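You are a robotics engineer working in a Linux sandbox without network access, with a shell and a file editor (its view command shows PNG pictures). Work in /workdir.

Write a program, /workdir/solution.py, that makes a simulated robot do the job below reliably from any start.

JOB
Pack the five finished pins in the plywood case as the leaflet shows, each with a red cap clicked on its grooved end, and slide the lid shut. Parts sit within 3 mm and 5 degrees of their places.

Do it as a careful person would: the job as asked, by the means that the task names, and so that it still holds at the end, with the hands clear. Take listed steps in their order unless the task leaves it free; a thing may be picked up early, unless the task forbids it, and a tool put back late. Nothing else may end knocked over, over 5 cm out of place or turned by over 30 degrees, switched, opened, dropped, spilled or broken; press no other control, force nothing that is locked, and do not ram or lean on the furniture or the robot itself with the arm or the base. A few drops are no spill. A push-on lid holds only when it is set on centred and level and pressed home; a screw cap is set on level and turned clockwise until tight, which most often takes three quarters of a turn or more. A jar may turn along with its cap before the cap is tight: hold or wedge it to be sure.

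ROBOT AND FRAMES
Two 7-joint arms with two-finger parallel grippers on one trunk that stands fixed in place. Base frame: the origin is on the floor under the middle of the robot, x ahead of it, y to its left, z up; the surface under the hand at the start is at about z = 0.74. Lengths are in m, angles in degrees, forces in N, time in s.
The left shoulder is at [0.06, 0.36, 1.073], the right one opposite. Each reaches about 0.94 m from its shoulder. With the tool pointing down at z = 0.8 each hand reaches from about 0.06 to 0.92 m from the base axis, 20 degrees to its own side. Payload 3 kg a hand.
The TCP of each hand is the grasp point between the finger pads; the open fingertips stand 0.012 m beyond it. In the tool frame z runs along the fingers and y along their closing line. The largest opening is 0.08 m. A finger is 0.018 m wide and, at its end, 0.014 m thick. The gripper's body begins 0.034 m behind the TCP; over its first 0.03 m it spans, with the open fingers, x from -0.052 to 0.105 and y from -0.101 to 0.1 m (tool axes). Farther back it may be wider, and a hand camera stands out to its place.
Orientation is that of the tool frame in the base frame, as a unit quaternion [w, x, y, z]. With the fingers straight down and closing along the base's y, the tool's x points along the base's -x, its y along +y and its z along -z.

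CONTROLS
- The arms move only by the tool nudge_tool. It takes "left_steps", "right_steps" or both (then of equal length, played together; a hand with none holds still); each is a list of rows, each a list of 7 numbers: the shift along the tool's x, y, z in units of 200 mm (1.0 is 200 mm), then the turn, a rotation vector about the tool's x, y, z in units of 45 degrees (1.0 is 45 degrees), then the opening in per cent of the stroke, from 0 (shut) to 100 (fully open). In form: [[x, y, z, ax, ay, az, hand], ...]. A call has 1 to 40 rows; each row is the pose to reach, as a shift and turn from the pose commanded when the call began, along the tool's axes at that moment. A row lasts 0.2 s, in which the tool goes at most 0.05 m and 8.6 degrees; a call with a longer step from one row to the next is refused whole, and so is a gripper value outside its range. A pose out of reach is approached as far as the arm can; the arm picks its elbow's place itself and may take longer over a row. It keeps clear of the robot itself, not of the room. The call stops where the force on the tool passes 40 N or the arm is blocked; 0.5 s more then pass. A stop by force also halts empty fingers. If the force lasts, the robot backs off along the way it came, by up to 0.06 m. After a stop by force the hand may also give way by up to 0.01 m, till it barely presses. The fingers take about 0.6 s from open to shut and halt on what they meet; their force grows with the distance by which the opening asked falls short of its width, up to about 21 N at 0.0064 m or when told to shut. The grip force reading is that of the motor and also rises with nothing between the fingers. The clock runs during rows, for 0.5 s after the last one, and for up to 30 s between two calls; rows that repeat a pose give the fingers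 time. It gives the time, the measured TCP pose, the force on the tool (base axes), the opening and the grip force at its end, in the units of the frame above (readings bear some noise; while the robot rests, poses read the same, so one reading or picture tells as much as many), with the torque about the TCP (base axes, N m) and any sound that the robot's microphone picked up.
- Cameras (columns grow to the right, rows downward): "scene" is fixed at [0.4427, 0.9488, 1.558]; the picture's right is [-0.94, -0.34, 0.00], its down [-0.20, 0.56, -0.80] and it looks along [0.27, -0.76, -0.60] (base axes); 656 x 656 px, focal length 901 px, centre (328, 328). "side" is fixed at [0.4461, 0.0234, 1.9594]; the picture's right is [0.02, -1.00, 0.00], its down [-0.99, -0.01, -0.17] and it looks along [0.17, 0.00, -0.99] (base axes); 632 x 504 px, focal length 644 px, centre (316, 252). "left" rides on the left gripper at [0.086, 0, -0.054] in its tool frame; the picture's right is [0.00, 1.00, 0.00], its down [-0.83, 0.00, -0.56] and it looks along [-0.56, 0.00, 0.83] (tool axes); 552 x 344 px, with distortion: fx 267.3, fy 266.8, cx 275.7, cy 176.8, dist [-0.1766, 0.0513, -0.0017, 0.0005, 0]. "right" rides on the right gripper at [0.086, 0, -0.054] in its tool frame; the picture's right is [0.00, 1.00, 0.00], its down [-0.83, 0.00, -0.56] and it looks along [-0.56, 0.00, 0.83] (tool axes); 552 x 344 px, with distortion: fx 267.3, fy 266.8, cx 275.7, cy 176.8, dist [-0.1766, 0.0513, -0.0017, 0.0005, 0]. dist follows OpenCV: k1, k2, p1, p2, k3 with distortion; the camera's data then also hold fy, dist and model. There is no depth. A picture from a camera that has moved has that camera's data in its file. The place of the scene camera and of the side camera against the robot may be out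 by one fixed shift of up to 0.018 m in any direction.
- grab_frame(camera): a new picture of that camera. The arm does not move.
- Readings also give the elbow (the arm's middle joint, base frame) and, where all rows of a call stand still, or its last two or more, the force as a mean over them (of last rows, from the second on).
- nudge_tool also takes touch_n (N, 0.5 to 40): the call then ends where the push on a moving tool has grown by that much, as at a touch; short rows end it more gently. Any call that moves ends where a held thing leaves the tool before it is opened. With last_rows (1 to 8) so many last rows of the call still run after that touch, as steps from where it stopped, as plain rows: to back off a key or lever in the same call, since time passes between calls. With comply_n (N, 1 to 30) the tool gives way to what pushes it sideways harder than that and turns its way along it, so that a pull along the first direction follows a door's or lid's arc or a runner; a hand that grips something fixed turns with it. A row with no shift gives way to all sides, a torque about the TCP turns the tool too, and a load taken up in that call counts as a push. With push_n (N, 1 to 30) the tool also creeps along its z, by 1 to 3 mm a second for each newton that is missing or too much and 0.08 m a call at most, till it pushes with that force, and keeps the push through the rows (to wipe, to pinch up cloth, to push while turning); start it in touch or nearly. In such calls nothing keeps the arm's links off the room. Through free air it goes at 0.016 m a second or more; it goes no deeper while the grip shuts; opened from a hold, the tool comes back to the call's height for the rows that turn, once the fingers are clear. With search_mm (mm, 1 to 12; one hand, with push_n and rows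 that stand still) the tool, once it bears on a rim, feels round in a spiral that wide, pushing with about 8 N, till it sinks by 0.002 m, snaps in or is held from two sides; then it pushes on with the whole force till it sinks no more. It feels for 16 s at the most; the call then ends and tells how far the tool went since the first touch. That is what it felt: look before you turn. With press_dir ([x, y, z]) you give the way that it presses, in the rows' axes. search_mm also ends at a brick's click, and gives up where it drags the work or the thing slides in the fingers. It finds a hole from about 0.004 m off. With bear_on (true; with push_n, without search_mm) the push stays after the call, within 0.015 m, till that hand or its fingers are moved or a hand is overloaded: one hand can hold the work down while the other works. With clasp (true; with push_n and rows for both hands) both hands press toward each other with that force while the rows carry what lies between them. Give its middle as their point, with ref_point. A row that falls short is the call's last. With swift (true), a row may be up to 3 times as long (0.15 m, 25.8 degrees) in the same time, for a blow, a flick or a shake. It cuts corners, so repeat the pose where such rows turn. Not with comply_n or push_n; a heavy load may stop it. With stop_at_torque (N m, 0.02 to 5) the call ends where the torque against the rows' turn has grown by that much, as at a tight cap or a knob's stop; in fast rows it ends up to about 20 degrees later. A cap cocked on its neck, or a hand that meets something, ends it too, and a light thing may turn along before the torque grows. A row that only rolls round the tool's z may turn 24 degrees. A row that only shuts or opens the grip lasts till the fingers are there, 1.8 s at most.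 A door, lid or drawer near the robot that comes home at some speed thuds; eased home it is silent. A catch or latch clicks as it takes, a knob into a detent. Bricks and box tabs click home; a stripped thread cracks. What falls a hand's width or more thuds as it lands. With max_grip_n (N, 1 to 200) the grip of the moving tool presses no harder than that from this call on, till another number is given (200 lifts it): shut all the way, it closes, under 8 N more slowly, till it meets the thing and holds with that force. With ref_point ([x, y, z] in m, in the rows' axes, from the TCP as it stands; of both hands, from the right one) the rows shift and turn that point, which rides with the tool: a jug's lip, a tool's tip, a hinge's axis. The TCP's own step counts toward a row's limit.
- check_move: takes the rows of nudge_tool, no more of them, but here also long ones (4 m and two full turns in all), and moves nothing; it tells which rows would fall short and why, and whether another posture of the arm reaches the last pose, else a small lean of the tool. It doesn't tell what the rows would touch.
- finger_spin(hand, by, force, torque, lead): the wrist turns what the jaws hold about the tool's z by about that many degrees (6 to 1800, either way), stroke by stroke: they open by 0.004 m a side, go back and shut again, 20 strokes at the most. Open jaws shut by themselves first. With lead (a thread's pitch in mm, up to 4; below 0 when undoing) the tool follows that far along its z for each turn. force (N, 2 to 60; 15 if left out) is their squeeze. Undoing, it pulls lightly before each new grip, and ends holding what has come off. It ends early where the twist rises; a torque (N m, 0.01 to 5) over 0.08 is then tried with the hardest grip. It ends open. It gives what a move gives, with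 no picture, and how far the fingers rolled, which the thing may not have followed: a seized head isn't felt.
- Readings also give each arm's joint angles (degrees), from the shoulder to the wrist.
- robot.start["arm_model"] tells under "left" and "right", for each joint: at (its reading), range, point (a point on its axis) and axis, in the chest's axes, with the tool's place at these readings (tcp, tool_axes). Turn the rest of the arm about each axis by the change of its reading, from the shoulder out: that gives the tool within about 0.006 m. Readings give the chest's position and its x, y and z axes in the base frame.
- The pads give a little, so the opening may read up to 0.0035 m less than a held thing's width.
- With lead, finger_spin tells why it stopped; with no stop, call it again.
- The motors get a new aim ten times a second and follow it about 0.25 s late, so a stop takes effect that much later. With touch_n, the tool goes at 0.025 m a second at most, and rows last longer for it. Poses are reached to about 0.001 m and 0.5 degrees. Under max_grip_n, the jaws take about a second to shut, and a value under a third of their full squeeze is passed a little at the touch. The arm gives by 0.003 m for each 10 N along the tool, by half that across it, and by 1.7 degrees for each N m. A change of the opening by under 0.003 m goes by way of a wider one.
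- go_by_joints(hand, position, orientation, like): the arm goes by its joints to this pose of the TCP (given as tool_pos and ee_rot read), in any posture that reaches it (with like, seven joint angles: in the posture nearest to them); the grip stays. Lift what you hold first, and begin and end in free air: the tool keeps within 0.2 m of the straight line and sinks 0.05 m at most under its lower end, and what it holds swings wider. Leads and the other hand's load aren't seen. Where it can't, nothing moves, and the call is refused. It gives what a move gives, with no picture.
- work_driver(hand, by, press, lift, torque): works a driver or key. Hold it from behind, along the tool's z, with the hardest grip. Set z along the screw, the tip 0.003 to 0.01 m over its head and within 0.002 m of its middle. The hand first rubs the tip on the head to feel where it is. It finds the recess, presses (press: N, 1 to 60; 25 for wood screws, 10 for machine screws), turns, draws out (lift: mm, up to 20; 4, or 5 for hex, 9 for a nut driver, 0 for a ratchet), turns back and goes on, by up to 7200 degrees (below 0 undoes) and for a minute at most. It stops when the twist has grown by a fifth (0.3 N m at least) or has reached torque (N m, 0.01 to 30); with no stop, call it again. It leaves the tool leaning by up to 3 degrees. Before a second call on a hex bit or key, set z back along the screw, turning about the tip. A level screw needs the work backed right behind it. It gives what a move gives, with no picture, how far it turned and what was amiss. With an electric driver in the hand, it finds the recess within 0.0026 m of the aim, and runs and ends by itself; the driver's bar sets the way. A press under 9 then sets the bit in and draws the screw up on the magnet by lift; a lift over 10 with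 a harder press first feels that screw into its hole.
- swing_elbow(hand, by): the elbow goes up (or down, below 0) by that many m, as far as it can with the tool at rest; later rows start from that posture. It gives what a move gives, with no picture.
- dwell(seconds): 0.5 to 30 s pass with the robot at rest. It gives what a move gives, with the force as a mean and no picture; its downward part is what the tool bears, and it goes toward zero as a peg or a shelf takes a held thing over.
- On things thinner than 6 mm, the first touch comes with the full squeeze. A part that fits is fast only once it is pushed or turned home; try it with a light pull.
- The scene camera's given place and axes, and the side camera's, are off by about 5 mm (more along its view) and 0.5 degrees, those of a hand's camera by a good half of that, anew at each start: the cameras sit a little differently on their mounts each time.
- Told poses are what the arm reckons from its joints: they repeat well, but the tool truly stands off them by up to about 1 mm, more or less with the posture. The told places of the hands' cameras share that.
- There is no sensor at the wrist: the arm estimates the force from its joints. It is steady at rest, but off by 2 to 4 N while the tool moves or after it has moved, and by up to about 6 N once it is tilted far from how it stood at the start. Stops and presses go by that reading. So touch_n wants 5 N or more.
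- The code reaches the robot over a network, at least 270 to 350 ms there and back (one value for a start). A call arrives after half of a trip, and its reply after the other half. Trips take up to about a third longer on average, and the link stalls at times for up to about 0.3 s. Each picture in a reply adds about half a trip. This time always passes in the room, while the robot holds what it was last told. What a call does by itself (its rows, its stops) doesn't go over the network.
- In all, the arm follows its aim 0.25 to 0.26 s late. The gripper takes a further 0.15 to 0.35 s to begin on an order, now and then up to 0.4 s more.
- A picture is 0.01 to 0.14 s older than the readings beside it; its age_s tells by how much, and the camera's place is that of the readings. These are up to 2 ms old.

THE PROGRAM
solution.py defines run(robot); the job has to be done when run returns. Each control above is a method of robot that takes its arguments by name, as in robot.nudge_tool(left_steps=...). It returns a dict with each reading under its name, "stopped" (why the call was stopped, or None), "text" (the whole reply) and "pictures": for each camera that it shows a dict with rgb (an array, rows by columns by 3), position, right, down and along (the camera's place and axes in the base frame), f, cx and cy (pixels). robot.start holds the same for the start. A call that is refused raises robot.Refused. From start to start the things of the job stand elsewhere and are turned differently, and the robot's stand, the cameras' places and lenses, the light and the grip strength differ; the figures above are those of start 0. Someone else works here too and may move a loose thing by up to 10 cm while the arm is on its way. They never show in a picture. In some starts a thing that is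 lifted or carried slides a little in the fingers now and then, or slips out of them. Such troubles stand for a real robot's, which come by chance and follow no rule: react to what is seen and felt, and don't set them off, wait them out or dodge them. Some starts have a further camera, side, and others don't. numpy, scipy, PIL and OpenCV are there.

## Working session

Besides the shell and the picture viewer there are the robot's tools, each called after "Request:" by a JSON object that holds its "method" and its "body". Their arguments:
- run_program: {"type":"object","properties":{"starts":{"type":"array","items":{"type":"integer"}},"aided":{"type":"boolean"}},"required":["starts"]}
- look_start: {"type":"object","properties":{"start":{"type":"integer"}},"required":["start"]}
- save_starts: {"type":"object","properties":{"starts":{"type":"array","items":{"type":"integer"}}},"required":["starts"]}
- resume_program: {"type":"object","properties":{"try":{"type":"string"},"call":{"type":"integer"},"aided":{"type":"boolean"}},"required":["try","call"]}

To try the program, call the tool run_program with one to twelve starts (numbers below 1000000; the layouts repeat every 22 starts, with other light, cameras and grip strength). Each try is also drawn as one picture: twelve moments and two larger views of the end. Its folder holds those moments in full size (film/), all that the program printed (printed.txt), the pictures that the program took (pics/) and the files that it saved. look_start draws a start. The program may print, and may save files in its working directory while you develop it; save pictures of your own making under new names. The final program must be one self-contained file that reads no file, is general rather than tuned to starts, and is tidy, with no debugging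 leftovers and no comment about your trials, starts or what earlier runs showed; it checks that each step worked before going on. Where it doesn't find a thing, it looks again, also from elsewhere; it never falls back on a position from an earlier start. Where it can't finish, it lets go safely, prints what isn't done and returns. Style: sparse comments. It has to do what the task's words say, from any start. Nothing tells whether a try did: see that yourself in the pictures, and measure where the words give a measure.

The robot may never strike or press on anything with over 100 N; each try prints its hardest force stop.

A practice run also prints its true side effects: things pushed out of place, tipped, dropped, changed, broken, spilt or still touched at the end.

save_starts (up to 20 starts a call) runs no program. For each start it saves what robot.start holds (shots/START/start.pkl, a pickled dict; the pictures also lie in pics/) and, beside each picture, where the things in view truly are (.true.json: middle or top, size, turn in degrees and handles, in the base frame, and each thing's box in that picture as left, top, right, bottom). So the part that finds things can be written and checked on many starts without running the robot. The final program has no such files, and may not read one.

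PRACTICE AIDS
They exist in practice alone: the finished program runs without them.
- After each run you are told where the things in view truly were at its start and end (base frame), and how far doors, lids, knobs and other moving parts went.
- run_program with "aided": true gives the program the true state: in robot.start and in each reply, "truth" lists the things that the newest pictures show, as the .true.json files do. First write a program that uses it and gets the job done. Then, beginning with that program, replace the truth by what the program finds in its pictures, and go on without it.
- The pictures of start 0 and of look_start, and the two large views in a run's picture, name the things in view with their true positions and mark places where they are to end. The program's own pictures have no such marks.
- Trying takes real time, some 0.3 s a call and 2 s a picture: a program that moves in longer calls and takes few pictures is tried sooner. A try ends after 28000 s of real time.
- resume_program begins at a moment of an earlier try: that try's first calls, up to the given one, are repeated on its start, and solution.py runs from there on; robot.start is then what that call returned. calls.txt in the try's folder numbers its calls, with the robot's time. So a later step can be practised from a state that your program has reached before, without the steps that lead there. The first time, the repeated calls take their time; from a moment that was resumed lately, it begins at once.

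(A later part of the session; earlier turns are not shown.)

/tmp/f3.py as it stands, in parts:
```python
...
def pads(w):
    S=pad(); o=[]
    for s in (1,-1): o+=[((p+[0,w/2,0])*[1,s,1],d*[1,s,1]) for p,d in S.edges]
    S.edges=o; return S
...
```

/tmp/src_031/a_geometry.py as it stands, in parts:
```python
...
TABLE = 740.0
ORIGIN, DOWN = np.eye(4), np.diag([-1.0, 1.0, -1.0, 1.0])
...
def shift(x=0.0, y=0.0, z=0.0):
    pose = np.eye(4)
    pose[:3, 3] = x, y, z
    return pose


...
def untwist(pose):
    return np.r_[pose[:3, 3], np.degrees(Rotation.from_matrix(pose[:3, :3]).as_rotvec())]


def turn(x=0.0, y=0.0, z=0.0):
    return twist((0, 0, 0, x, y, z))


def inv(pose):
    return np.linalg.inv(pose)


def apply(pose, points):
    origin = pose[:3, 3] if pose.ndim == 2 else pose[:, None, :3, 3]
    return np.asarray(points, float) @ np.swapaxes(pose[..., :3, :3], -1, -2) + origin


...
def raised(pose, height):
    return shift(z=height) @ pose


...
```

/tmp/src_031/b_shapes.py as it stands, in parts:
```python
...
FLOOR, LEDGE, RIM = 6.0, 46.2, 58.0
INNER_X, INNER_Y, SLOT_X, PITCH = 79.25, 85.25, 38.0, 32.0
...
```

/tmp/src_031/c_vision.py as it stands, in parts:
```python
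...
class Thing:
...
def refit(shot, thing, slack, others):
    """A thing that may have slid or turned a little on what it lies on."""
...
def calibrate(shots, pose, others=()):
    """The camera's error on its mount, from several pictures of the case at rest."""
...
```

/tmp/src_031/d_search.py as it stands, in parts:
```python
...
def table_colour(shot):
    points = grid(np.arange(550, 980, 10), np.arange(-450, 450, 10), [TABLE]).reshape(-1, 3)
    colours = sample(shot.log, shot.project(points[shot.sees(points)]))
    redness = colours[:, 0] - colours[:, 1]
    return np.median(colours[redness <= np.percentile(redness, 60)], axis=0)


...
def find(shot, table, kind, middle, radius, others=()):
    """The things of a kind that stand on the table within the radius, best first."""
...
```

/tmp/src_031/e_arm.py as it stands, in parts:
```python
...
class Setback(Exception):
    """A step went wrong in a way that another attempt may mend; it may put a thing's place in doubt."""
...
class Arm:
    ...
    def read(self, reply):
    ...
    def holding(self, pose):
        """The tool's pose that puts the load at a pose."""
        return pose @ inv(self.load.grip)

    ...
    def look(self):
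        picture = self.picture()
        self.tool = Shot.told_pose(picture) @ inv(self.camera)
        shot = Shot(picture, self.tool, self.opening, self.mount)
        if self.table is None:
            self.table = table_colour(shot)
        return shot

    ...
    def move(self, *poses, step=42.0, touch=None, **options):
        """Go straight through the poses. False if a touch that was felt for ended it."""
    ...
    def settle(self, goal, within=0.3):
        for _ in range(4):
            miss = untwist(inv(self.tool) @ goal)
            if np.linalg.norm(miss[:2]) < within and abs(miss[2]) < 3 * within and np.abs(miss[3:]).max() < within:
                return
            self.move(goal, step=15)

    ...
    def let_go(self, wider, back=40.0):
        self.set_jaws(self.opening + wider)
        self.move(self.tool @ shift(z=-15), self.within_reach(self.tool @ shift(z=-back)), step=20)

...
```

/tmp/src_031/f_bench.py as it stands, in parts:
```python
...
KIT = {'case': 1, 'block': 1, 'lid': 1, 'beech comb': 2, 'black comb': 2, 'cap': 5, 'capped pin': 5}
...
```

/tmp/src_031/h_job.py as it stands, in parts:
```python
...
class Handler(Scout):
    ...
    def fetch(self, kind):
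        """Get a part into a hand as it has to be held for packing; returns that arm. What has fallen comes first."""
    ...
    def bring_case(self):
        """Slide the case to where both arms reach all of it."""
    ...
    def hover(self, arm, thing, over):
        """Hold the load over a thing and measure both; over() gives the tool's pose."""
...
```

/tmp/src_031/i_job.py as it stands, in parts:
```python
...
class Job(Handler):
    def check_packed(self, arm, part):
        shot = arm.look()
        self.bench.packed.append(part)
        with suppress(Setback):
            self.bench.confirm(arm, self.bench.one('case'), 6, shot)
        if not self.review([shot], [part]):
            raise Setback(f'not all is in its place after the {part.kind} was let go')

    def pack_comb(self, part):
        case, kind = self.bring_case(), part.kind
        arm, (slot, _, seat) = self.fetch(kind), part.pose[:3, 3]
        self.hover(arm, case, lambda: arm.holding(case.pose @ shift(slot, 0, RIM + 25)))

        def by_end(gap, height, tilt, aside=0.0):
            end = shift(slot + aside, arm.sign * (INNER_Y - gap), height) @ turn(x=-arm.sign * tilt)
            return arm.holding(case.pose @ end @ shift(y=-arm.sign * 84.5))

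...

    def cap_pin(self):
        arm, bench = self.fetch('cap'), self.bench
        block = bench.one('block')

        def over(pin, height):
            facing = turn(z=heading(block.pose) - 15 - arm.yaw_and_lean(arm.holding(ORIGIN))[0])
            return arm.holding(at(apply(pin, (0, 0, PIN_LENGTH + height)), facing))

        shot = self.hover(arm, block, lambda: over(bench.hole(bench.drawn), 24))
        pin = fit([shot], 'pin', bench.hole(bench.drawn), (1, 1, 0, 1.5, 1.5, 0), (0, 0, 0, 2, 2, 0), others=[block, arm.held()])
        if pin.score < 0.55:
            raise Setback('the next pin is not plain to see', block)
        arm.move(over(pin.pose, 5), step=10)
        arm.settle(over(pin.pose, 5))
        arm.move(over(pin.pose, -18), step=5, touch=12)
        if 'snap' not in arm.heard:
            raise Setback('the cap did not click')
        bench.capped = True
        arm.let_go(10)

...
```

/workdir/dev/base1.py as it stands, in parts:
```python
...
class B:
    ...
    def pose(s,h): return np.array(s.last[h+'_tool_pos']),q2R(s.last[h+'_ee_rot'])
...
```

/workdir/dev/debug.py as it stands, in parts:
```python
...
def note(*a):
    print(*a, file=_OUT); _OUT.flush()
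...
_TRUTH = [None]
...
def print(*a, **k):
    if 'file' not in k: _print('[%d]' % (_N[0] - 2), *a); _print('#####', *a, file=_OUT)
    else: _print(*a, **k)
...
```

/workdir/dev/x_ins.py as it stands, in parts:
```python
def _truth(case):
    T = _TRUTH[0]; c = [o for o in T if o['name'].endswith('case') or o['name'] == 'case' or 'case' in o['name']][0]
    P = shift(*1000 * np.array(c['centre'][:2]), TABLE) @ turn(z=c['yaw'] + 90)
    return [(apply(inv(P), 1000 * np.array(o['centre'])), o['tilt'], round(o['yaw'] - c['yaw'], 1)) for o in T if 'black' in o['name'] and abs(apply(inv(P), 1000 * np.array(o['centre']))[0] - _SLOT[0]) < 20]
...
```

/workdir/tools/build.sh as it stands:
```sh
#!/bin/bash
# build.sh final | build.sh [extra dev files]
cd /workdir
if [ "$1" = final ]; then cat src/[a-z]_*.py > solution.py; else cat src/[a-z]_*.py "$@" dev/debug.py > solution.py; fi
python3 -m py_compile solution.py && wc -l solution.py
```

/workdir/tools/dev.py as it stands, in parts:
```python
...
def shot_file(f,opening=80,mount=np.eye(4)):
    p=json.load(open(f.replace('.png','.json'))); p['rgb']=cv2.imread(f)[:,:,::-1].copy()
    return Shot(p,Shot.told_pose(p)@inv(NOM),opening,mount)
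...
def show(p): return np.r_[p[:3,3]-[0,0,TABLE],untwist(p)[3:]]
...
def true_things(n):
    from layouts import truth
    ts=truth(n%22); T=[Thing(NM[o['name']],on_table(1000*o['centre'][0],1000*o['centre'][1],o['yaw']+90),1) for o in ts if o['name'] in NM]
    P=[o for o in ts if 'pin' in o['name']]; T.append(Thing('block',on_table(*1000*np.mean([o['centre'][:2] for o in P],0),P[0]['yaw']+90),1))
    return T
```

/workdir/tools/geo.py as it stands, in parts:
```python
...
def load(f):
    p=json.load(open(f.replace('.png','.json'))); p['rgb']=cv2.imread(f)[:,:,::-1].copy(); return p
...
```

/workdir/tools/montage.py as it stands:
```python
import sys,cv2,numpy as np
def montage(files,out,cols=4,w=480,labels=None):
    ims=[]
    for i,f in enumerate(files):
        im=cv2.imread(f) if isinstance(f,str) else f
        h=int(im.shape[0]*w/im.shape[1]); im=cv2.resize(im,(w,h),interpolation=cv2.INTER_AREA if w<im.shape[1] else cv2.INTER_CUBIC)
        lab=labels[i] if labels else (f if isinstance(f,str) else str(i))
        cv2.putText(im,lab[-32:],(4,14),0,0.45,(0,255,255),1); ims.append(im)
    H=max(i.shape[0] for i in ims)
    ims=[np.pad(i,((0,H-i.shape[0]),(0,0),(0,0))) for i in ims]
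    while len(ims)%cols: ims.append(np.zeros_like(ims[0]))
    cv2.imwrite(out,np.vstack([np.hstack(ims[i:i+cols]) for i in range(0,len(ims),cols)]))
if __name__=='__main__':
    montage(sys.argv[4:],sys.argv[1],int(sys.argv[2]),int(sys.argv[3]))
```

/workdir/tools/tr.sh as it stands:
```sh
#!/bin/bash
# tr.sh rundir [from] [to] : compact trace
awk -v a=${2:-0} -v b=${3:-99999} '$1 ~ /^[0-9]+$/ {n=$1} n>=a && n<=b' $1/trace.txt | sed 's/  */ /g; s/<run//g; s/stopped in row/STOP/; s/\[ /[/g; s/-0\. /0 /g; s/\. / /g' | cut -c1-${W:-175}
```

```bash
cd /workdir && cat > /tmp/mk124.py <<'EOF'
from dev import *
P='/workdir/runs/031_start124/pics/'
arms=[]
for fs in (['004_left','006_left','009_left'],['018_right','020_right','023_right']):
    S=[shot_file(P+f+'.png') for f in fs]; tb=table_colour(S[0])
    seen=find(S[0],tb,'case',(760,0),300)[0]
    mount,case,sc=calibrate(S,seen.pose); print(untwist(mount),show(case.pose),case.score,sc); arms.append([mount,tb])
mount,tb=arms[0]
# history of the case
for f in sorted(glob.glob(P+'*.png'))[4:]:
    n=int(os.path.basename(f)[:3]); 
    if n>450: break
    a=arms['right' in f]; s=shot_file(f,20,a[0])
    c=refit(s,case,6,[])
    if c.score<0.7:
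        o=find(s,a[1],'case',case.pose[:2,3],150)
        if o and o[0].score>c.score: c=o[0]
    if c.score>0.66: case=c; print(n,show(c.pose)[[0,1,5]],round(c.score,2))
    if n==343: c343=case
s=shot_file(P+'343_left.png',20,mount)
T=true_things(124)
blk=[t for t in T if t.kind=='block'][0]; lid=[t for t in T if t.kind=='lid'][0]; bl=[t for t in T if t.kind=='black comb' and t.pose[0,3]>890][0]
st=dict(loose=[(t.kind,t.pose,1) for t in (c343,blk,lid,bl)],packed=list(range(8)),drawn=5,capped=False,home=None,leads={k:[] for k in KIT},arms=[(m,t,80.,None) for m,t in arms],n=297)
open('/workdir/dev/x_resume.py','w').write('\nRESUME = %r\n'%pickle.dumps(st))
EOF
./py /tmp/mk124.py
```

```text
[ 0.15  2.25 -1.66 -0.29  0.15 -0.02] [779.79 -21.5   -0.02  -0.     0.   -27.84] 0.9221320619706302 0.12706196118102875
[-0.76 -0.21 -3.7  -0.03  0.08 -0.05] [781.22 -22.1   -0.01  -0.    -0.   -28.02] 0.9176632592545546 0.06005014502715592
4 [779.85 -21.49 -27.84] 0.92
6 [779.68 -21.34 -27.84] 0.93
9 [779.79 -21.67 -27.84] 0.92
11 [779.28 -21.73 -27.78] 0.94
14 [779.39 -22.01 -27.76] 0.73
18 [781.18 -22.13 -28.02] 0.92
20 [781.26 -21.98 -28.01] 0.95
23 [781.27 -22.24 -28.01] 0.93
25 [781.96 -22.15 -27.92] 0.82
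29 [780.31 -22.17 -27.67] 0.84
44 [780.78 -22.27 -28.06] 0.96
54 [699.1   -0.46 -24.53] 0.98
65 [698.83  -0.12 -24.49] 0.92
74 [699.06  -2.71 -24.8 ] 0.94
88 [701.02   3.1  -27.95] 0.78
89 [701.01   3.09 -27.96] 0.79
95 [700.52  -2.06 -25.6 ] 0.87
106 [698.59  -3.28 -24.76] 0.93
114 [697.62  -6.16 -24.27] 0.91
118 [697.01  -7.11 -24.05] 0.92
125 [695.88  -6.41 -24.15] 0.69
138 [694.17  -5.14 -24.11] 0.77
149 [695.68  -5.89 -24.17] 0.74
156 [697.14  -4.47 -23.95] 0.91
160 [698.28  -4.79 -23.83] 0.93
167 [696.82  -4.59 -23.96] 0.83
178 [695.11  -3.15 -23.94] 0.77
188 [696.87  -3.97 -23.96] 0.74
198 [698.38  -1.75 -23.98] 0.91
201 [699.24  -2.48 -23.86] 0.84
208 [698.33  -1.75 -24.  ] 0.88
222 [696.71  -1.52 -23.93] 0.8
232 [698.38  -1.59 -24.  ] 0.89
241 [698.61  -1.48 -23.97] 0.92
251 [698.58  -1.62 -23.92] 0.91
265 [696.63  -0.86 -23.91] 0.85
275 [698.31  -1.99 -23.92] 0.87
281 [698.46  -1.57 -23.97] 0.91
290 [698.73  -1.92 -23.98] 0.9
304 [696.22  -0.59 -23.99] 0.92
313 [698.29  -1.98 -23.94] 0.88
323 [698.33  -1.9  -23.93] 0.91
334 [698.7   -1.89 -24.  ] 0.78
343 [703.1    4.32 -22.96] 0.92
352 [701.54   3.37 -22.91] 0.92
360 [703.01   3.92 -22.91] 0.81
371 [706.37  17.13 -25.66] 0.79
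376 [706.05  16.91 -25.64] 0.88
378 [706.07  16.95 -25.68] 0.84
380 [706.47  16.93 -25.63] 0.89
383 [706.42  17.13 -25.67] 0.78
385 [706.51  16.56 -25.67] 0.83
387 [706.26  16.43 -25.65] 0.85
390 [706.25  17.51 -25.63] 0.87
398 [706.14  16.39 -25.58] 0.8
408 [709.68  29.53 -27.84] 0.8
413 [709.71  29.51 -27.84] 0.87
415 [709.66  29.54 -27.85] 0.85
417 [709.92  29.4  -27.84] 0.89
420 [709.98  29.78 -27.86] 0.8
422 [709.93  29.39 -27.88] 0.83
424 [709.74  29.05 -27.85] 0.84
427 [709.83  30.02 -27.86] 0.87
434 [709.81  29.15 -27.78] 0.8
445 [714.22  41.27 -30.05] 0.8
450 [713.95  41.12 -30.13] 0.87
```

```bash
cd /workdir && cat > dev/x_cfg.py <<'EOF'

REPS = 2
EOF
cat > dev/x_watch.py <<'EOF'

# split the insertion into single way points and look at the truth after each
_move = Arm.move
def _mv(self, *poses, step=42.0, touch=None, **o):
    if touch == 16 and self.load and 'comb' in self.load.kind:
        ok = True
        self.look(); note('   WAY start', _truth(None))
        for p in poses:
            ok = _move(self, p, step=step, touch=touch, **o); self.look(); note('   WAY', ok, _truth(None), [(np.round(1000*np.array(t['centre']),1), t['yaw']) for t in _TRUTH[0] if 'case' in t['name']])
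            if not ok: break
        return ok
    return _move(self, *poses, step=step, touch=touch, **o)
Arm.move = _mv
EOF
tools/build.sh dev/x_resume.py dev/x_cfg.py dev/x_ins.py dev/x_watch.py
```

```text
2047 solution.py
```

Request:
{"method": "resume_program", "body": {"try": "031_start124", "call": 297, "aided": true}}

```text
start 124: the program ran to its end; ended at 759 s after 58 calls; force stops 0; side effects: none; picture: runs/032_start124/film.png
truly, at the start (base frame, m): plywood case middle [0.781, -0.022, 0.769], turned -118.0 degrees; beech comb middle [0.782, -0.263, 0.75], turned -92.0 degrees; black comb middle [0.852, 0.252, 0.748], turned -89.0 degrees; beech comb middle [0.932, -0.261, 0.75], turned -77.0 degrees; black comb middle [0.907, 0.217, 0.748], turned -101.0 degrees; finished steel pin middle [0.7, 0.338, 0.823], turned -84.0 degrees; finished steel pin middle [0.705, 0.294, 0.823], turned -84.0 degrees; finished steel pin middle [0.71, 0.249, 0.823], turned -84.0 degrees; finished steel pin middle [0.715, 0.204, 0.823], turned -84.0 degrees; finished steel pin middle [0.72, 0.159, 0.823], turned -84.0 degrees; sliding plywood lid middle [0.657, -0.318, 0.752], turned -80.0 degrees; red end cap middle [0.678, 0.394, 0.749], turned -79.0 degrees; red end cap middle [0.563, 0.237, 0.749], turned -61.0 degrees; red end cap middle [0.55, 0.168, 0.749], turned -87.0 degrees; red end cap middle [0.627, 0.214, 0.749], turned -124.0 degrees; red end cap middle [0.626, 0.055, 0.749], turned -70.0 degrees
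truly, at the end (base frame, m): plywood case middle [0.704, 0.012, 0.769], turned -114.0 degrees; beech comb middle [0.739, -0.003, 0.756], turned -114.0 degrees; black comb middle [0.739, -0.003, 0.775], turned 66.0 degrees; beech comb middle [0.67, 0.027, 0.756], turned 66.0 degrees; black comb middle [0.67, 0.028, 0.775], turned -114.0 degrees; finished steel pin middle [0.728, 0.072, 0.766], turned -114.0 degrees; finished steel pin middle [0.676, -0.045, 0.766], turned -114.0 degrees; finished steel pin middle [0.715, 0.043, 0.766], turned -114.0 degrees; finished steel pin middle [0.689, -0.016, 0.766], turned -114.0 degrees; finished steel pin middle [0.702, 0.013, 0.766], turned -114.0 degrees; sliding plywood lid middle [0.657, -0.318, 0.752], turned -80.0 degrees; red end cap middle [0.765, -0.015, 0.766], turned 66.0 degrees; red end cap middle [0.739, -0.073, 0.766], turned -114.0 degrees; red end cap middle [0.791, 0.044, 0.766], turned -114.0 degrees; red end cap middle [0.752, -0.044, 0.766], turned -114.0 degrees; red end cap middle [0.778, 0.015, 0.766], turned -114.0 degrees
[351] Not done, as test. Still to go in: 1 x lid.
```

```bash
cd /workdir; ls runs | tail -3; W=200 tools/tr.sh runs/032_start124 308 360 | grep -v -e LOOK | head -70
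```

```text
031_start121
031_start124
032_start124
308 683.6 l grasp<take<tackle [823.5 238.2 47.5] yaw -101.0 [0.1 -0.1] w 31.5 F [-0.1 -0.4 1.8] q -2 65 18 60 -20 58 -84 
309 685.6 l grasp<take<tackle [823 237.8 19.2] yaw -101.0 [0.1 -0.1] w 31.5 F [-2.3 -1.1 1.2] q -1 69 18 57 -20 56 -84 
310 687.1 l set_jaws<close_on<grasp [823.1 237.9 19.4] yaw -101.0 [0 -0.] w 11.2 F [-2.1 -1.3 0.7] q -1 69 18 57 -20 56 -84 
311 688.9 l lift<take<tackle [823 238.4 59.1] yaw -101.0 [0.1 -0.1] w 11.2 F [-0.2 0.2 -1.7] q -2 64 18 60 -20 58 -84 
312 692.2 l travel<go<hover [675.2 33.6 103.8] yaw -113.0 [-0.3 0.3] w 11.2 F [0.2 -1.8 0.3] q 8 45 24 90 -22 50 -73 
 fit check_load<hover<pack_comb black comb [668 18.8 84.5 0.4 0.2 -23 ] d [-0.1 0.3 -0.5 0.1 0.8 -0.1] 0.87 ERR [-1 -0.2 0 ] tilt 0/0 yaw 0.0
 fit confirm<hover<pack_comb case [703.1 3.9 0 0 0 -22.9] d [0.1 -0.4 0 0 0 0 ] 0.94 ERR [-0.9 -0.1 0 ] tilt 0/0 yaw 0.1
314 695.5 l pack_comb [675.2 34.3 96.9] yaw -112.7 [-12.1 5.1] w 11.2 F [-0.3 0.9 2.2] q -1 48 31 92 -13 46 -82 
 WAY start [(array([-37.3, -1.7, 90 ]), 13, 0.0)]
316 698.5 l pack_comb [675.5 33.7 74.7] yaw -113.1 [-12 4.9] w 11.2 F [-1.2 0.2 2.8] q 0 50 30 91 -14 44 -82 
 WAY True [(array([-37.3, -1.7, 67 ]), 13, 0.0)] [(array([704., 4., 769.]), -113.0)]
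318 700.8 l pack_comb [676.1 35.3 64.3] yaw -113.2 [-11.9 4.9] w 11.2 F [-1 0.3 0 ] q 0 51 30 91 -15 43 -82 
 WAY True [(array([-37.7, -0.8, 57 ]), 13, 0.0)] [(array([704., 4., 769.]), -113.0)]
320 702.6 l pack_comb [675.8 37.5 62 ] yaw -112.8 [-12.6 5.1] w 11.2 F [-0.1 -3.2 2.4] q 0 51 30 91 -14 43 -82 
 WAY True [(array([-38.5, 1.1, 55 ]), 14, 0.0)] [(array([704., 4., 769.]), -113.0)]
322 705.5 l pack_comb [676.4 39.2 46.5] yaw -113.1 [-11.4 4.6] w 11.2 F [-2.1 -4.5 8.8] q 1 53 29 91 -16 42 -82 
 WAY True [(array([-38.5, 1.1, 37 ]), 2, 0.0)] [(array([705., 7., 769.]), -113.0)]
325 708.5 l set_jaws<let_go<pack_comb [676.4 39.3 46.5] yaw -113.1 [-11.4 4.6] w 19.2 F [0.4 0 1.1] q 1 53 29 91 -16 42 -82 
326 710.5 l let_go<pack_comb [682 54.1 100.3] yaw -113.1 [-12 5.] w 19.2 F [-1.3 -0.2 0 ] q -2 47 32 92 -13 46 -84 
327 714.6 l pack_comb [649.7 27 135.3] yaw -22.6 [0.2 0.2] w 19.2 F [0.3 -1.6 1.5] q 21 36 9 97 -7 48 11 
 fit confirm<check_packed<pack_comb case [703.7 8.3 0 0 0 -23.3] d [-1.1 4.2 0 0 0 -0.4] 0.90 ERR [-1.3 1.3 0 ] tilt 0/0 yaw -0.3
 fit offset<sits<review capped pin [633.1 39.2 26.4 114.5 -23.8 114.3] d [-0.2 -0.2 -1.1 -0.1 -0.1 0 ] 0.79 ERR [-0.1 0.3 0.3] tilt 90/90
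 fit offset<sits<review black comb [668.9 23.4 26.5 -0.1 0.1 -23.3] d [0 0.2 -0.5 -0.1 0 0 ] 0.94 ERR [-1.1 0.5 0 ] tilt 0/0 yaw -0.3
 REP (False, np.float64(46.5), [(array([-38.5, 1.1, 37 ]), 2, 0.0)]) after [(array([-38.5, 1.1, 35 ]), 0, 0.0)] case [-1 3.9 -0.4]
 SNAP 328 tackle black comb
329 720.7 l travel<go<grasp [674.7 36.8 96.1] yaw -113.5 [-0.1 -0.1] w 32.2 F [-1.9 1.6 -0.9] q 8 45 24 91 -23 48 -73 
 fit confirm<grasp<take black comb [668.4 23.1 27 0 0 -23.5] d [-0.3 -0.3 0 0 0 -0.1] 0.75 ERR [-1.6 0.1 0.5] tilt 0/0 yaw -0.5
331 723.1 l grasp<take<tackle [676.5 38.6 74.3] yaw -113.5 [-0.1 -0.1] w 32.2 F [1.6 -0.8 1.6] q 8 48 23 91 -23 47 -73 
332 725.2 l grasp<take<tackle [674.3 37.6 45.8] yaw -113.5 [-0.1 0.1] w 32.2 F [-2 0.2 1 ] q 9 50 22 90 -24 44 -72 
333 726.9 l set_jaws<close_on<grasp [674.6 37.5 46.1] yaw -113.5 [0.4 0 ] w 11.2 F [-0.2 -0.4 1.7] q 9 51 22 90 -24 45 -72 
334 728.6 l lift<take<tackle [675.3 37.7 86 ] yaw -113.5 [0.4 0 ] w 11.2 F [-1 -0.4 -1.1] q 8 46 23 91 -23 48 -73 
335 730.4 l travel<go<hover [674.7 37.8 102.1] yaw -113.5 [0 -0.] w 11.2 F [-0.8 0 -1 ] q 8 45 24 92 -22 49 -73 
 fit check_load<hover<pack_comb black comb [667.7 23.4 83.5 0.3 -0.2 -23.5] d [0.4 0.3 -0.6 0 0.4 -0.1] 0.85 ERR [-1.3 -0.6 0 ] tilt 1/0 yaw -0.5
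 fit confirm<hover<pack_comb case [702.2 8.3 0 0 0 -23.3] d [-1.4 -0.6 0 0 0 0 ] 0.94 ERR [-0.8 0.3 0 ] tilt 0/0 yaw -0.3
337 733.7 l pack_comb [674.5 38.6 96.5] yaw -113.1 [-12 5.2] w 11.2 F [-2.5 1.1 0.3] q -1 47 31 92 -13 46 -82 
 WAY start [(array([-37.7, -0.8, 90 ]), 14, 0.0)]
339 736.7 l pack_comb [674.8 38.5 75 ] yaw -113.2 [-11.8 5.3] w 11.2 F [-1.2 -0.6 0.7] q 0 50 30 92 -14 44 -82 
 WAY True [(array([-37.7, -0.8, 68 ]), 13, 0.0)] [(array([703., 8., 769.]), -113.0)]
341 739.0 l pack_comb [675.2 39.3 63.3] yaw -113.6 [-11.7 4.9] w 11.2 F [-1.9 -0.5 0.5] q 0 51 30 92 -14 43 -83 
 WAY True [(array([-38.1, 0.1, 57 ]), 13, 0.0)] [(array([704., 8., 769.]), -113.0)]
343 740.8 l pack_comb [675 40.6 62.8] yaw -113.7 [-11.8 4.9] w 11.2 F [-1.7 -2.8 2.3] q 0 51 30 92 -14 43 -83 
 WAY True [(array([-39.4, 0.7, 56 ]), 13, -1.0)] [(array([704., 8., 769.]), -113.0)]
345 744.0 l pack_comb [676.1 43.9 50.9] yaw -113.5 [-11.2 4.9] w 11.2 F [-1.3 0.5 -0.5] q 1 52 29 91 -15 42 -83 STOP 7 (left hand): the force on the tool changed by as much as was asked; the commanded
 WAY False [(array([-37.6, 0.8, 41 ]), 2, 0.0)] [(array([704., 12., 769.]), -114.0)]
348 746.6 l set_jaws<let_go<pack_comb [676.1 44.6 50.9] yaw -113.0 [-11.3 5.2] w 19.2 F [2 -1.6 -0.4] q 0 52 29 91 -15 43 -82 
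349 748.6 l let_go<pack_comb [681.3 56.5 109.4] yaw -113.0 [-11.3 5.2] w 19.2 F [-1.2 1.8 -0.8] q -2 46 31 92 -13 48 -84 
350 752.7 l pack_comb [649.2 31.5 135.2] yaw -23.5 [0 -0.1] w 19.2 F [-0.1 -0.6 1.7] q 21 36 9 98 -8 47 10 
 fit confirm<check_packed<pack_comb case [702.9 13 0 0 0 -23.9] d [-1.2 4.6 0 0 0 -0.6] 0.89 ERR [-1.1 1 0 ] tilt 0/0 yaw 0.1
 fit offset<sits<review capped pin [632.5 44.2 26.5 114.3 -24.2 113.9] d [-0.2 0 -1.1 0 -0.2 0 ] 0.81 ERR [-1 0.8 0.3] tilt 90/90
 fit offset<sits<review black comb [668.2 28.3 26.7 -0.3 0.1 -23.9] d [0 0 -0.3 -0.3 0.1 0 ] 0.93 ERR [-1.8 0.4 0.2] tilt 0/0 yaw 0.1
 REP (True, np.float64(50.8), [(array([-37.6, 0.8, 41 ]), 2, 0.0)]) after [(array([-37.6, 0.8, 35 ]), 0, 0.0)] case [-2.6 4 -0.6]
##### Not done, as test Still to go in: 1 x lid.
352 755.2 l set_jaws<let_go<draw_back [649.2 31.5 135.2] yaw -23.5 [0 -0.1] w 19.2 F [0.1 -1.3 0.3] q 21 36 9 98 -8 47 10 
353 756.9 l let_go<draw_back<finish [649.1 32 164.9] yaw -23.5 [0 -0.1] w 19.2 F [0.6 0.1 -1.1] q 21 33 10 98 -7 50 10 
354 758.6 l rise<draw_back<finish [648.9 31.9 225.2] yaw -23.5 [-0.2 0.2] w 19.2 F [-1.3 -1.8 0.2] q 20 28 11 96 -6 57 9 
```

```bash
cd /workdir && echo -e "\nREPS = 3" > dev/x_cfg.py && tools/build.sh dev/x_resume.py dev/x_cfg.py dev/x_ins.py
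```

```text
2034 solution.py
```

Request:
{"method": "resume_program", "body": {"try": "031_start124", "call": 297, "aided": true}}

```text
start 124: the program ran to its end; ended at 910 s after 103 calls; force stops 0; side effects: none; picture: runs/033_start124/film.png
truly, at the start (base frame, m): plywood case middle [0.781, -0.022, 0.769], turned -118.0 degrees; beech comb middle [0.782, -0.263, 0.75], turned -92.0 degrees; black comb middle [0.852, 0.252, 0.748], turned -89.0 degrees; beech comb middle [0.932, -0.261, 0.75], turned -77.0 degrees; black comb middle [0.907, 0.217, 0.748], turned -101.0 degrees; finished steel pin middle [0.7, 0.338, 0.823], turned -84.0 degrees; finished steel pin middle [0.705, 0.294, 0.823], turned -84.0 degrees; finished steel pin middle [0.71, 0.249, 0.823], turned -84.0 degrees; finished steel pin middle [0.715, 0.204, 0.823], turned -84.0 degrees; finished steel pin middle [0.72, 0.159, 0.823], turned -84.0 degrees; sliding plywood lid middle [0.657, -0.318, 0.752], turned -80.0 degrees; red end cap middle [0.678, 0.394, 0.749], turned -79.0 degrees; red end cap middle [0.563, 0.237, 0.749], turned -61.0 degrees; red end cap middle [0.55, 0.168, 0.749], turned -87.0 degrees; red end cap middle [0.627, 0.214, 0.749], turned -124.0 degrees; red end cap middle [0.626, 0.055, 0.749], turned -70.0 degrees
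truly, at the end (base frame, m): plywood case middle [0.714, 0.039, 0.769], turned -119.0 degrees; beech comb middle [0.747, 0.02, 0.756], turned -119.0 degrees; black comb middle [0.747, 0.02, 0.775], turned 61.0 degrees; beech comb middle [0.681, 0.057, 0.756], turned 61.0 degrees; black comb middle [0.676, 0.055, 0.793], turned -117.0 degrees; finished steel pin middle [0.744, 0.096, 0.766], turned -119.0 degrees; finished steel pin middle [0.68, -0.015, 0.766], turned -119.0 degrees; finished steel pin middle [0.727, 0.068, 0.766], turned -119.0 degrees; finished steel pin middle [0.696, 0.012, 0.766], turned -119.0 degrees; finished steel pin middle [0.712, 0.04, 0.766], turned -119.0 degrees; sliding plywood lid middle [0.657, -0.318, 0.752], turned -80.0 degrees; red end cap middle [0.772, 0.006, 0.766], turned 61.0 degrees; red end cap middle [0.74, -0.049, 0.766], turned -120.0 degrees; red end cap middle [0.804, 0.062, 0.766], turned -119.0 degrees; red end cap middle [0.756, -0.022, 0.766], turned -119.0 degrees; red end cap middle [0.787, 0.034, 0.766], turned -119.0 degrees
[324] SETBACK not all is in its place after the black comb was let go
[360] SETBACK not all is in its place after the black comb was let go
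[396] SETBACK not all is in its place after the black comb was let go
[399] Not done, as test. Still to go in: 1 x black comb, 1 x lid.
```

```bash
cd /workdir; R=$(ls runs | tail -1); echo $R; W=200 tools/tr.sh runs/$R 311 400 | grep -e pack_comb -e REP -e '###' | grep -v -e LOOK -e let_go | head -60
```

```text
033_start124
 fit check_load<hover<pack_comb black comb [667.7 18.5 82.4 1.5 -0.3 -22.6] d [0 0.8 -0.1 0 1.4 -0.2] 0.88 ERR [-1.4 -0.7 -0.1] tilt 1/2 yaw 0.4
 fit confirm<hover<pack_comb case [703.1 3.8 0 0 0 -22.9] d [0.2 -0.5 0 0 0 0 ] 0.94 ERR [-0.9 -0.2 0 ] tilt 0/0 yaw 0.1
314 695.2 l pack_comb [675.2 34.8 97.5] yaw -113.5 [-12.9 5.4] w 11.2 F [0.1 0 1.5] q -1 48 32 92 -13 46 -83 
315 699.7 l pack_comb [674.9 35.8 61.1] yaw -112.9 [-12.3 5.3] w 11.2 F [-2.1 -3.9 1.6] q 0 52 30 91 -14 43 -82 STOP 18 (left hand): the force on the tool changed by as much as was asked; the commande
316 701.2 l pack_comb [674.3 37.6 62.9] yaw -113.0 [-12.5 5.6] w 11.2 F [-1.6 -2.1 -1.7] q 0 51 30 91 -14 44 -82 
317 703.5 l pack_comb [675.3 41.4 60.3] yaw -112.8 [-12 5.1] w 11.2 F [-1.6 -1.4 2 ] q 0 51 30 92 -14 43 -82 STOP 7 (left hand): the force on the tool changed by as much as was asked; the commanded po
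318 704.9 l pack_comb [674.8 42.2 62.7] yaw -112.7 [-12.6 5.7] w 11.2 F [-2.5 -2.5 0 ] q -1 51 30 92 -14 43 -83 
319 707.3 l pack_comb [674.5 45.6 60.4] yaw -112.8 [-12.2 5.3] w 11.2 F [-1 -2.6 1.7] q -1 51 30 92 -14 43 -83 STOP 7 (left hand): the force on the tool changed by as much as was asked; the commanded 
323 715.8 l pack_comb [649.8 26.4 134.5] yaw -23.0 [0.3 -0.3] w 19.2 F [-0.6 0.2 -0.2] q 21 36 10 97 -8 47 12 
 fit confirm<check_packed<pack_comb case [705.8 16.7 0 0 0 -25.4] d [-2.5 12.9 0 0 0 -2.4] 0.84 ERR [-1.2 0.7 0 ] tilt 0/0 yaw -0.4
 REP (True, np.float64(60.7), [(array([-41.3, -3.8, 53 ]), 10, 2.0)]) after [(array([-40.8, -4.7, 53 ]), 10, 2.0)] case [-2.3 12.4 -2.4]
##### SETBACK not all is in its place after the black comb was let go
 fit check_load<hover<pack_comb black comb [670.5 32.9 83 0.6 -0.2 -26 ] d [0.8 0.8 0 -0.1 0.5 0.3] 0.83 ERR [-1.6 -0.2 0.5] tilt 0/1 yaw -180.0
 fit confirm<hover<pack_comb case [705.5 15.7 0 0 0 -25.3] d [-0.2 -0.7 0 0 0 0 ] 0.95 ERR [-1.5 -0.3 0 ] tilt 0/0 yaw -0.3
350 790.1 l pack_comb [679 46.6 97.1] yaw -114.9 [-11.4 5.7] w 11.2 F [1.1 -1.4 0.3] q 0 47 29 92 -11 47 -86 
351 794.6 l pack_comb [677.4 48.3 60.9] yaw -115.6 [-11.2 5.3] w 11.2 F [-2.4 -4.5 4.7] q 1 50 28 92 -13 44 -86 STOP 18 (left hand): the force on the tool changed by as much as was asked; the commande
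352 796.1 l pack_comb [677.2 49.4 63 ] yaw -115.7 [-11.9 5.8] w 11.2 F [-0.5 -3.3 -0.4] q 0 50 28 92 -12 44 -87 
353 798.5 l pack_comb [677.9 53.3 61.1] yaw -115.6 [-11.6 5.2] w 11.2 F [-2.8 -2.1 1.9] q 0 50 28 92 -12 43 -87 STOP 8 (left hand): the force on the tool changed by as much as was asked; the commanded
354 800.0 l pack_comb [677.6 54.2 63.2] yaw -115.5 [-11.7 5.8] w 11.2 F [-3.4 -3 0.5] q 0 50 28 92 -12 44 -87 
355 802.3 l pack_comb [678.3 57.9 61 ] yaw -115.6 [-11.5 5.4] w 11.2 F [-0.6 -2.6 0.7] q 0 50 28 92 -12 43 -87 STOP 8 (left hand): the force on the tool changed by as much as was asked; the commanded 
359 810.8 l pack_comb [653 41.1 134.8] yaw -25.2 [0 0.5] w 19.2 F [-1.2 -0.7 0 ] q 21 36 8 98 -6 48 7 
 fit confirm<check_packed<pack_comb case [709.4 28.1 0 0 0 -27.3] d [-1.8 12.8 0 0 0 -2 ] 0.84 ERR [-0.6 1.1 0 ] tilt 0/0 yaw -0.3
 REP (True, np.float64(61.3), [(array([-41.6, -4.3, 53 ]), 10, 182.0)]) after [(array([-41.6, -4.3, 53 ]), 10, 182.0)] case [-2 12.2 -1.9]
##### SETBACK not all is in its place after the black comb was let go
 fit check_load<hover<pack_comb black comb [675.4 48.2 84 0.9 -0.3 -28.2] d [2 0.8 -0.3 0.1 0.9 0.3] 0.82 ERR [-1.7 0.1 0.5] tilt 1/1 yaw -0.2
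 fit confirm<hover<pack_comb case [709 27.7 0 0 0 -27.5] d [-0.2 -0.1 0 0 0 -0.1] 0.94 ERR [-1 0.7 0 ] tilt 0/0 yaw -0.5
386 883.9 l pack_comb [683.3 57.9 96.8] yaw -117.0 [-12 6.2] w 11.2 F [-0.8 0 0.8] q 0 47 28 91 -9 48 -91 
387 888.3 l pack_comb [681.6 60.8 61 ] yaw -117.2 [-11 5.5] w 11.2 F [-1.1 -2.6 2.1] q 2 50 26 92 -10 44 -90 STOP 18 (left hand): the force on the tool changed by as much as was asked; the commanded p
388 889.8 l pack_comb [682.1 62 63.1] yaw -117.1 [-11.8 6 ] w 11.2 F [-1.1 -2.8 -1.1] q 1 50 26 92 -10 44 -91 
389 892.1 l pack_comb [682.2 65.3 61.4] yaw -117.1 [-11.3 5.7] w 11.2 F [-2.5 -2 4.2] q 1 50 26 92 -10 44 -91 STOP 7 (left hand): the force on the tool changed by as much as was asked; the commanded p
390 893.6 l pack_comb [682.1 66 63.3] yaw -117.2 [-11.5 5.9] w 11.2 F [-2 -2.5 0 ] q 1 49 26 92 -10 44 -91 
391 896.0 l pack_comb [682.5 69.7 61 ] yaw -117.1 [-11.2 5.8] w 11.2 F [-2 -2.7 1.8] q 0 49 26 92 -10 44 -91 STOP 8 (left hand): the force on the tool changed by as much as was asked; the commanded po
395 904.2 l pack_comb [657.6 55.5 135.1] yaw -27.7 [-0.3 -0.2] w 19.2 F [-1.9 0.7 2 ] q 21 35 7 99 -5 46 2 
 fit confirm<check_packed<pack_comb case [713.2 39.9 0 0 0 -29.5] d [-1.9 12.7 0 0 0 -2 ] 0.85 ERR [-0.8 0.9 0 ] tilt 0/0 yaw -0.5
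 REP (True, np.float64(61.2), [(array([-41 , -4.4, 53 ]), 10, 2.0)]) after [(array([-41 , -4.4, 53 ]), 10, 2.0)] case [-2 12.6 -2.1]
##### SETBACK not all is in its place after the black comb was let go
##### Not done, as test Still to go in: 1 x black comb, 1 x lid.
```

```bash
cd /workdir && cat tools/ed.py && ./py - <<'EOF'
from ed import *
s=open('/workdir/src/i_job.py').read()
a=s.index("    def pack_comb(self, part):"); b=s.index("    def cap_pin(self):")
new='''    def lower_comb(self, arm, case, part, aside):
        """Lower a comb into its slot; returns how high the place where it is held stays over its seat."""
        slot, _, seat = part.pose[:3, 3]

        def by_end(gap, height, tilt, aside=aside):
            end = shift(slot + aside, arm.sign * (INNER_Y - gap), height) @ turn(x=-arm.sign * tilt)
            return arm.holding(case.pose @ end @ shift(y=-arm.sign * 84.5))

        # One end goes in first and keeps nudging its wall, so that the other clears rim and ledge.
        # A beech comb is then turned level; a black one levels itself, turning between the pads.
        low = 42.0 if part.kind == 'beech comb' else 29.0
        tilt = np.degrees(np.arcsin((RIM + 7 - low) / 169))
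        overhang, lever = 16 * np.sin(np.radians(tilt)), 84.5 + arm.load.grip[0, 3]
        arm.move(by_end(overhang + 2.5, RIM + 6, tilt), step=15)
        if part.kind == 'beech comb':
            levelling = [by_end(overhang * (1 - t) - 2 - t, low - t, tilt * (1 - t)) for t in np.linspace(0, 1, 4)]
            arm.move(by_end(overhang + 2.5, low, tilt), by_end(overhang + 1.5, low, tilt), *levelling,
                     by_end(-2.4, low - 2, 0), by_end(-2.4, seat - 3, 0), step=3, touch=16)
        elif arm.move(by_end(overhang + 2.5, RIM - 6, tilt), step=4, touch=16):
            arm.settle(by_end(overhang, LEDGE + 2, tilt))
            sunk = seat - 2.5 - lever * np.sin(np.radians(tilt))
            for nudge, height in ((0, low + 2), (1.5, low), (4, sunk)):
                if not arm.move(by_end(overhang - nudge, height, tilt, nudge * slot / INNER_Y), step=3, touch=16):
                    break
        return apply(arm.tool, (0, 0, 6))[2] - apply(inv(arm.load.grip), (0, 0, 6))[2] - TABLE - seat

    def pack_comb(self, part):
        case, arm, slot = self.bring_case(), self.fetch(part.kind), part.pose[0, 3]
        for aside in (0, 1, -1):
            self.hover(arm, case, lambda: arm.holding(case.pose @ shift(slot, 0, RIM + 25)))
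            # A comb that bears on the tops of the ribs slips in between them once it is free.
            if self.lower_comb(arm, case, part, aside) < (16 if part.kind == 'beech comb' else 10):
                break
            arm.move(raised(arm.tool, 35), step=12)
        else:
            raise Setback(f'the {part.kind} does not go down in its slot')
        arm.let_go(8, 60)
        arm.move(raised(arm.tool, 40), case.pose @ shift(slot - 20, 0, 135) @ DOWN)
        self.check_packed(arm, part)

'''
open('/workdir/src/i_job.py','w').write(s[:a]+new+s[b:])
EOF
cat > dev/x_off.py <<'EOF'

_lower = Job.lower_comb; _K = [0]
def _lw(self, arm, case, part, aside):
    k = OFFSETS[_K[0] % len(OFFSETS)]; _K[0] += 1
    p = _lower(self, arm, Thing('case', case.pose @ shift(*k)), part, aside)
    note('   TRY offset', k, 'aside', aside, 'proud %.1f' % p, bool(arm.stopped))
    return p
Job.lower_comb = _lw
EOF
cat > dev/x_cfg.py <<'EOF'

REPS = 9
OFFSETS = [(0, 0), (-1.5, 0), (1.5, 0), (0, -1.5), (0, 1.5), (-1.5, -1), (1.5, -1), (-2.5, 0), (2.5, 0), (0, 0), (0, 0), (0, 0)]
EOF
tools/build.sh dev/x_resume.py dev/x_cfg.py dev/x_ins.py dev/x_off.py
```

```text
def sub(f,a,b,c=1):
    f='/workdir/'+f; s=open(f).read(); assert a in s,(f,a); open(f,'w').write(s.replace(a,b,c))
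def between(f,a,b,new):
    f='/workdir/'+f; s=open(f).read(); i=s.index(a); j=s.index(b,i) if b else len(s); open(f,'w').write(s[:i]+new+s[j:])
2044 solution.py
```

Request:
{"method": "resume_program", "body": {"try": "031_start124", "call": 297, "aided": true}}

```text
start 124: the program ran to its end; ended at 1177 s after 265 calls; force stops 0; side effects: none; picture: runs/034_start124/film.png
truly, at the start (base frame, m): plywood case middle [0.781, -0.022, 0.769], turned -118.0 degrees; beech comb middle [0.782, -0.263, 0.75], turned -92.0 degrees; black comb middle [0.852, 0.252, 0.748], turned -89.0 degrees; beech comb middle [0.932, -0.261, 0.75], turned -77.0 degrees; black comb middle [0.907, 0.217, 0.748], turned -101.0 degrees; finished steel pin middle [0.7, 0.338, 0.823], turned -84.0 degrees; finished steel pin middle [0.705, 0.294, 0.823], turned -84.0 degrees; finished steel pin middle [0.71, 0.249, 0.823], turned -84.0 degrees; finished steel pin middle [0.715, 0.204, 0.823], turned -84.0 degrees; finished steel pin middle [0.72, 0.159, 0.823], turned -84.0 degrees; sliding plywood lid middle [0.657, -0.318, 0.752], turned -80.0 degrees; red end cap middle [0.678, 0.394, 0.749], turned -79.0 degrees; red end cap middle [0.563, 0.237, 0.749], turned -61.0 degrees; red end cap middle [0.55, 0.168, 0.749], turned -87.0 degrees; red end cap middle [0.627, 0.214, 0.749], turned -124.0 degrees; red end cap middle [0.626, 0.055, 0.749], turned -70.0 degrees
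truly, at the end (base frame, m): plywood case middle [0.704, 0.055, 0.769], turned -118.0 degrees; beech comb middle [0.738, 0.037, 0.756], turned -118.0 degrees; black comb middle [0.738, 0.037, 0.775], turned 62.0 degrees; beech comb middle [0.671, 0.073, 0.756], turned 62.0 degrees; black comb middle [0.671, 0.074, 0.775], turned -118.0 degrees; finished steel pin middle [0.734, 0.113, 0.766], turned -118.0 degrees; finished steel pin middle [0.672, 0.0, 0.766], turned -118.0 degrees; finished steel pin middle [0.718, 0.085, 0.766], turned -118.0 degrees; finished steel pin middle [0.688, 0.028, 0.766], turned -118.0 degrees; finished steel pin middle [0.703, 0.056, 0.766], turned -118.0 degrees; sliding plywood lid middle [0.657, -0.318, 0.752], turned -80.0 degrees; red end cap middle [0.763, 0.024, 0.766], turned 62.0 degrees; red end cap middle [0.733, -0.033, 0.766], turned -119.0 degrees; red end cap middle [0.794, 0.08, 0.766], turned -119.0 degrees; red end cap middle [0.748, -0.005, 0.766], turned -118.0 degrees; red end cap middle [0.778, 0.052, 0.766], turned -118.0 degrees
[383] SETBACK not all is in its place after the black comb was let go
[558] Not done, as test. Still to go in: 1 x lid.
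```

```bash
cd /workdir; R=$(ls runs | tail -1); echo $R; W=200 tools/tr.sh runs/$R | grep -e TRY -e REP -e '###' | sed 's/np.float64//; s/array//g'
```

```text
034_start124
 TRY offset (0, 0) aside 0 proud 5.8 True
 REP (True, (51.7), [(([-39 , -0.3, 42 ]), 4, 0.0)]) after [(([-38.1, 0.1, 35 ]), 0, 0.0)] case [-3.2 3.2 -0.3]
 TRY offset (-1.5, 0) aside 0 proud 14.9 True
 TRY offset (1.5, 0) aside 1 proud 1.2 False
 REP (False, (46.7), [(([-37.6, 0.1, 37 ]), 2, 180.0)]) after [(([-37.6, 0.1, 35 ]), 0, 180.0)] case [-1.4 10.1 -1.8]
 TRY offset (0, -1.5) aside 0 proud 6.0 False
 REP (False, (51.2), [(([-39.8, 0.2, 43 ]), 6, -1.0)]) after [(([-38.5, -0.3, 43 ]), 6, -1.0)] case [-1.3 0.4 0.3]
##### SETBACK not all is in its place after the black comb was let go
 TRY offset (0, 1.5) aside 0 proud 21.2 True
 TRY offset (-1.5, -1) aside 1 proud 15.2 True
 TRY offset (1.5, -1) aside -1 proud 1.7 False
 REP (False, (46.4), [(([-38 , -0.3, 37 ]), 2, 180.0)]) after [(([-38 , -0.3, 35 ]), 0, 181.0)] case [-1.6 8.5 -1.8]
 TRY offset (-2.5, 0) aside 0 proud 15.2 True
 TRY offset (2.5, 0) aside 1 proud 5.2 True
 REP (True, (50.8), [(([-38.9, 0.1, 41 ]), 3, 180.0)]) after [(([-38.9, 0.1, 35 ]), 0, 180.0)] case [-1.2 11.7 -2.1]
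 TRY offset (0, 0) aside 0 proud 0.7 False
 REP (False, (46.1), [(([-38.1, 0.6, 36 ]), 1, 180.0)]) after [(([-38.9, 0.1, 35 ]), 0, 180.0)] case [-2.7 3.6 -0.1]
 TRY offset (0, 0) aside 0 proud 0.9 False
 REP (False, (46.9), [(([-38.5, -0.7, 37 ]), 2, 180.0)]) after [(([-38.5, -0.7, 35 ]), 0, 180.0)] case [-4 2.8 0.3]
 TRY offset (0, 0) aside 0 proud 1.3 False
 REP (False, (46.0), [(([-38.1, 1.3, 37 ]), 2, 180.0)]) after [(([-38.5, -0.1, 35 ]), 0, 180.0)] case [-3.5 2.2 0.3]
 TRY offset (0, 0) aside 0 proud 0.6 False
 REP (False, (46.6), [(([-38.1, 1.3, 36 ]), 1, 0.0)]) after [(([-38.1, 1.3, 35 ]), 0, 0.0)] case [-4.1 3.7 -0.2]
##### Not done, as test Still to go in: 1 x lid.
```

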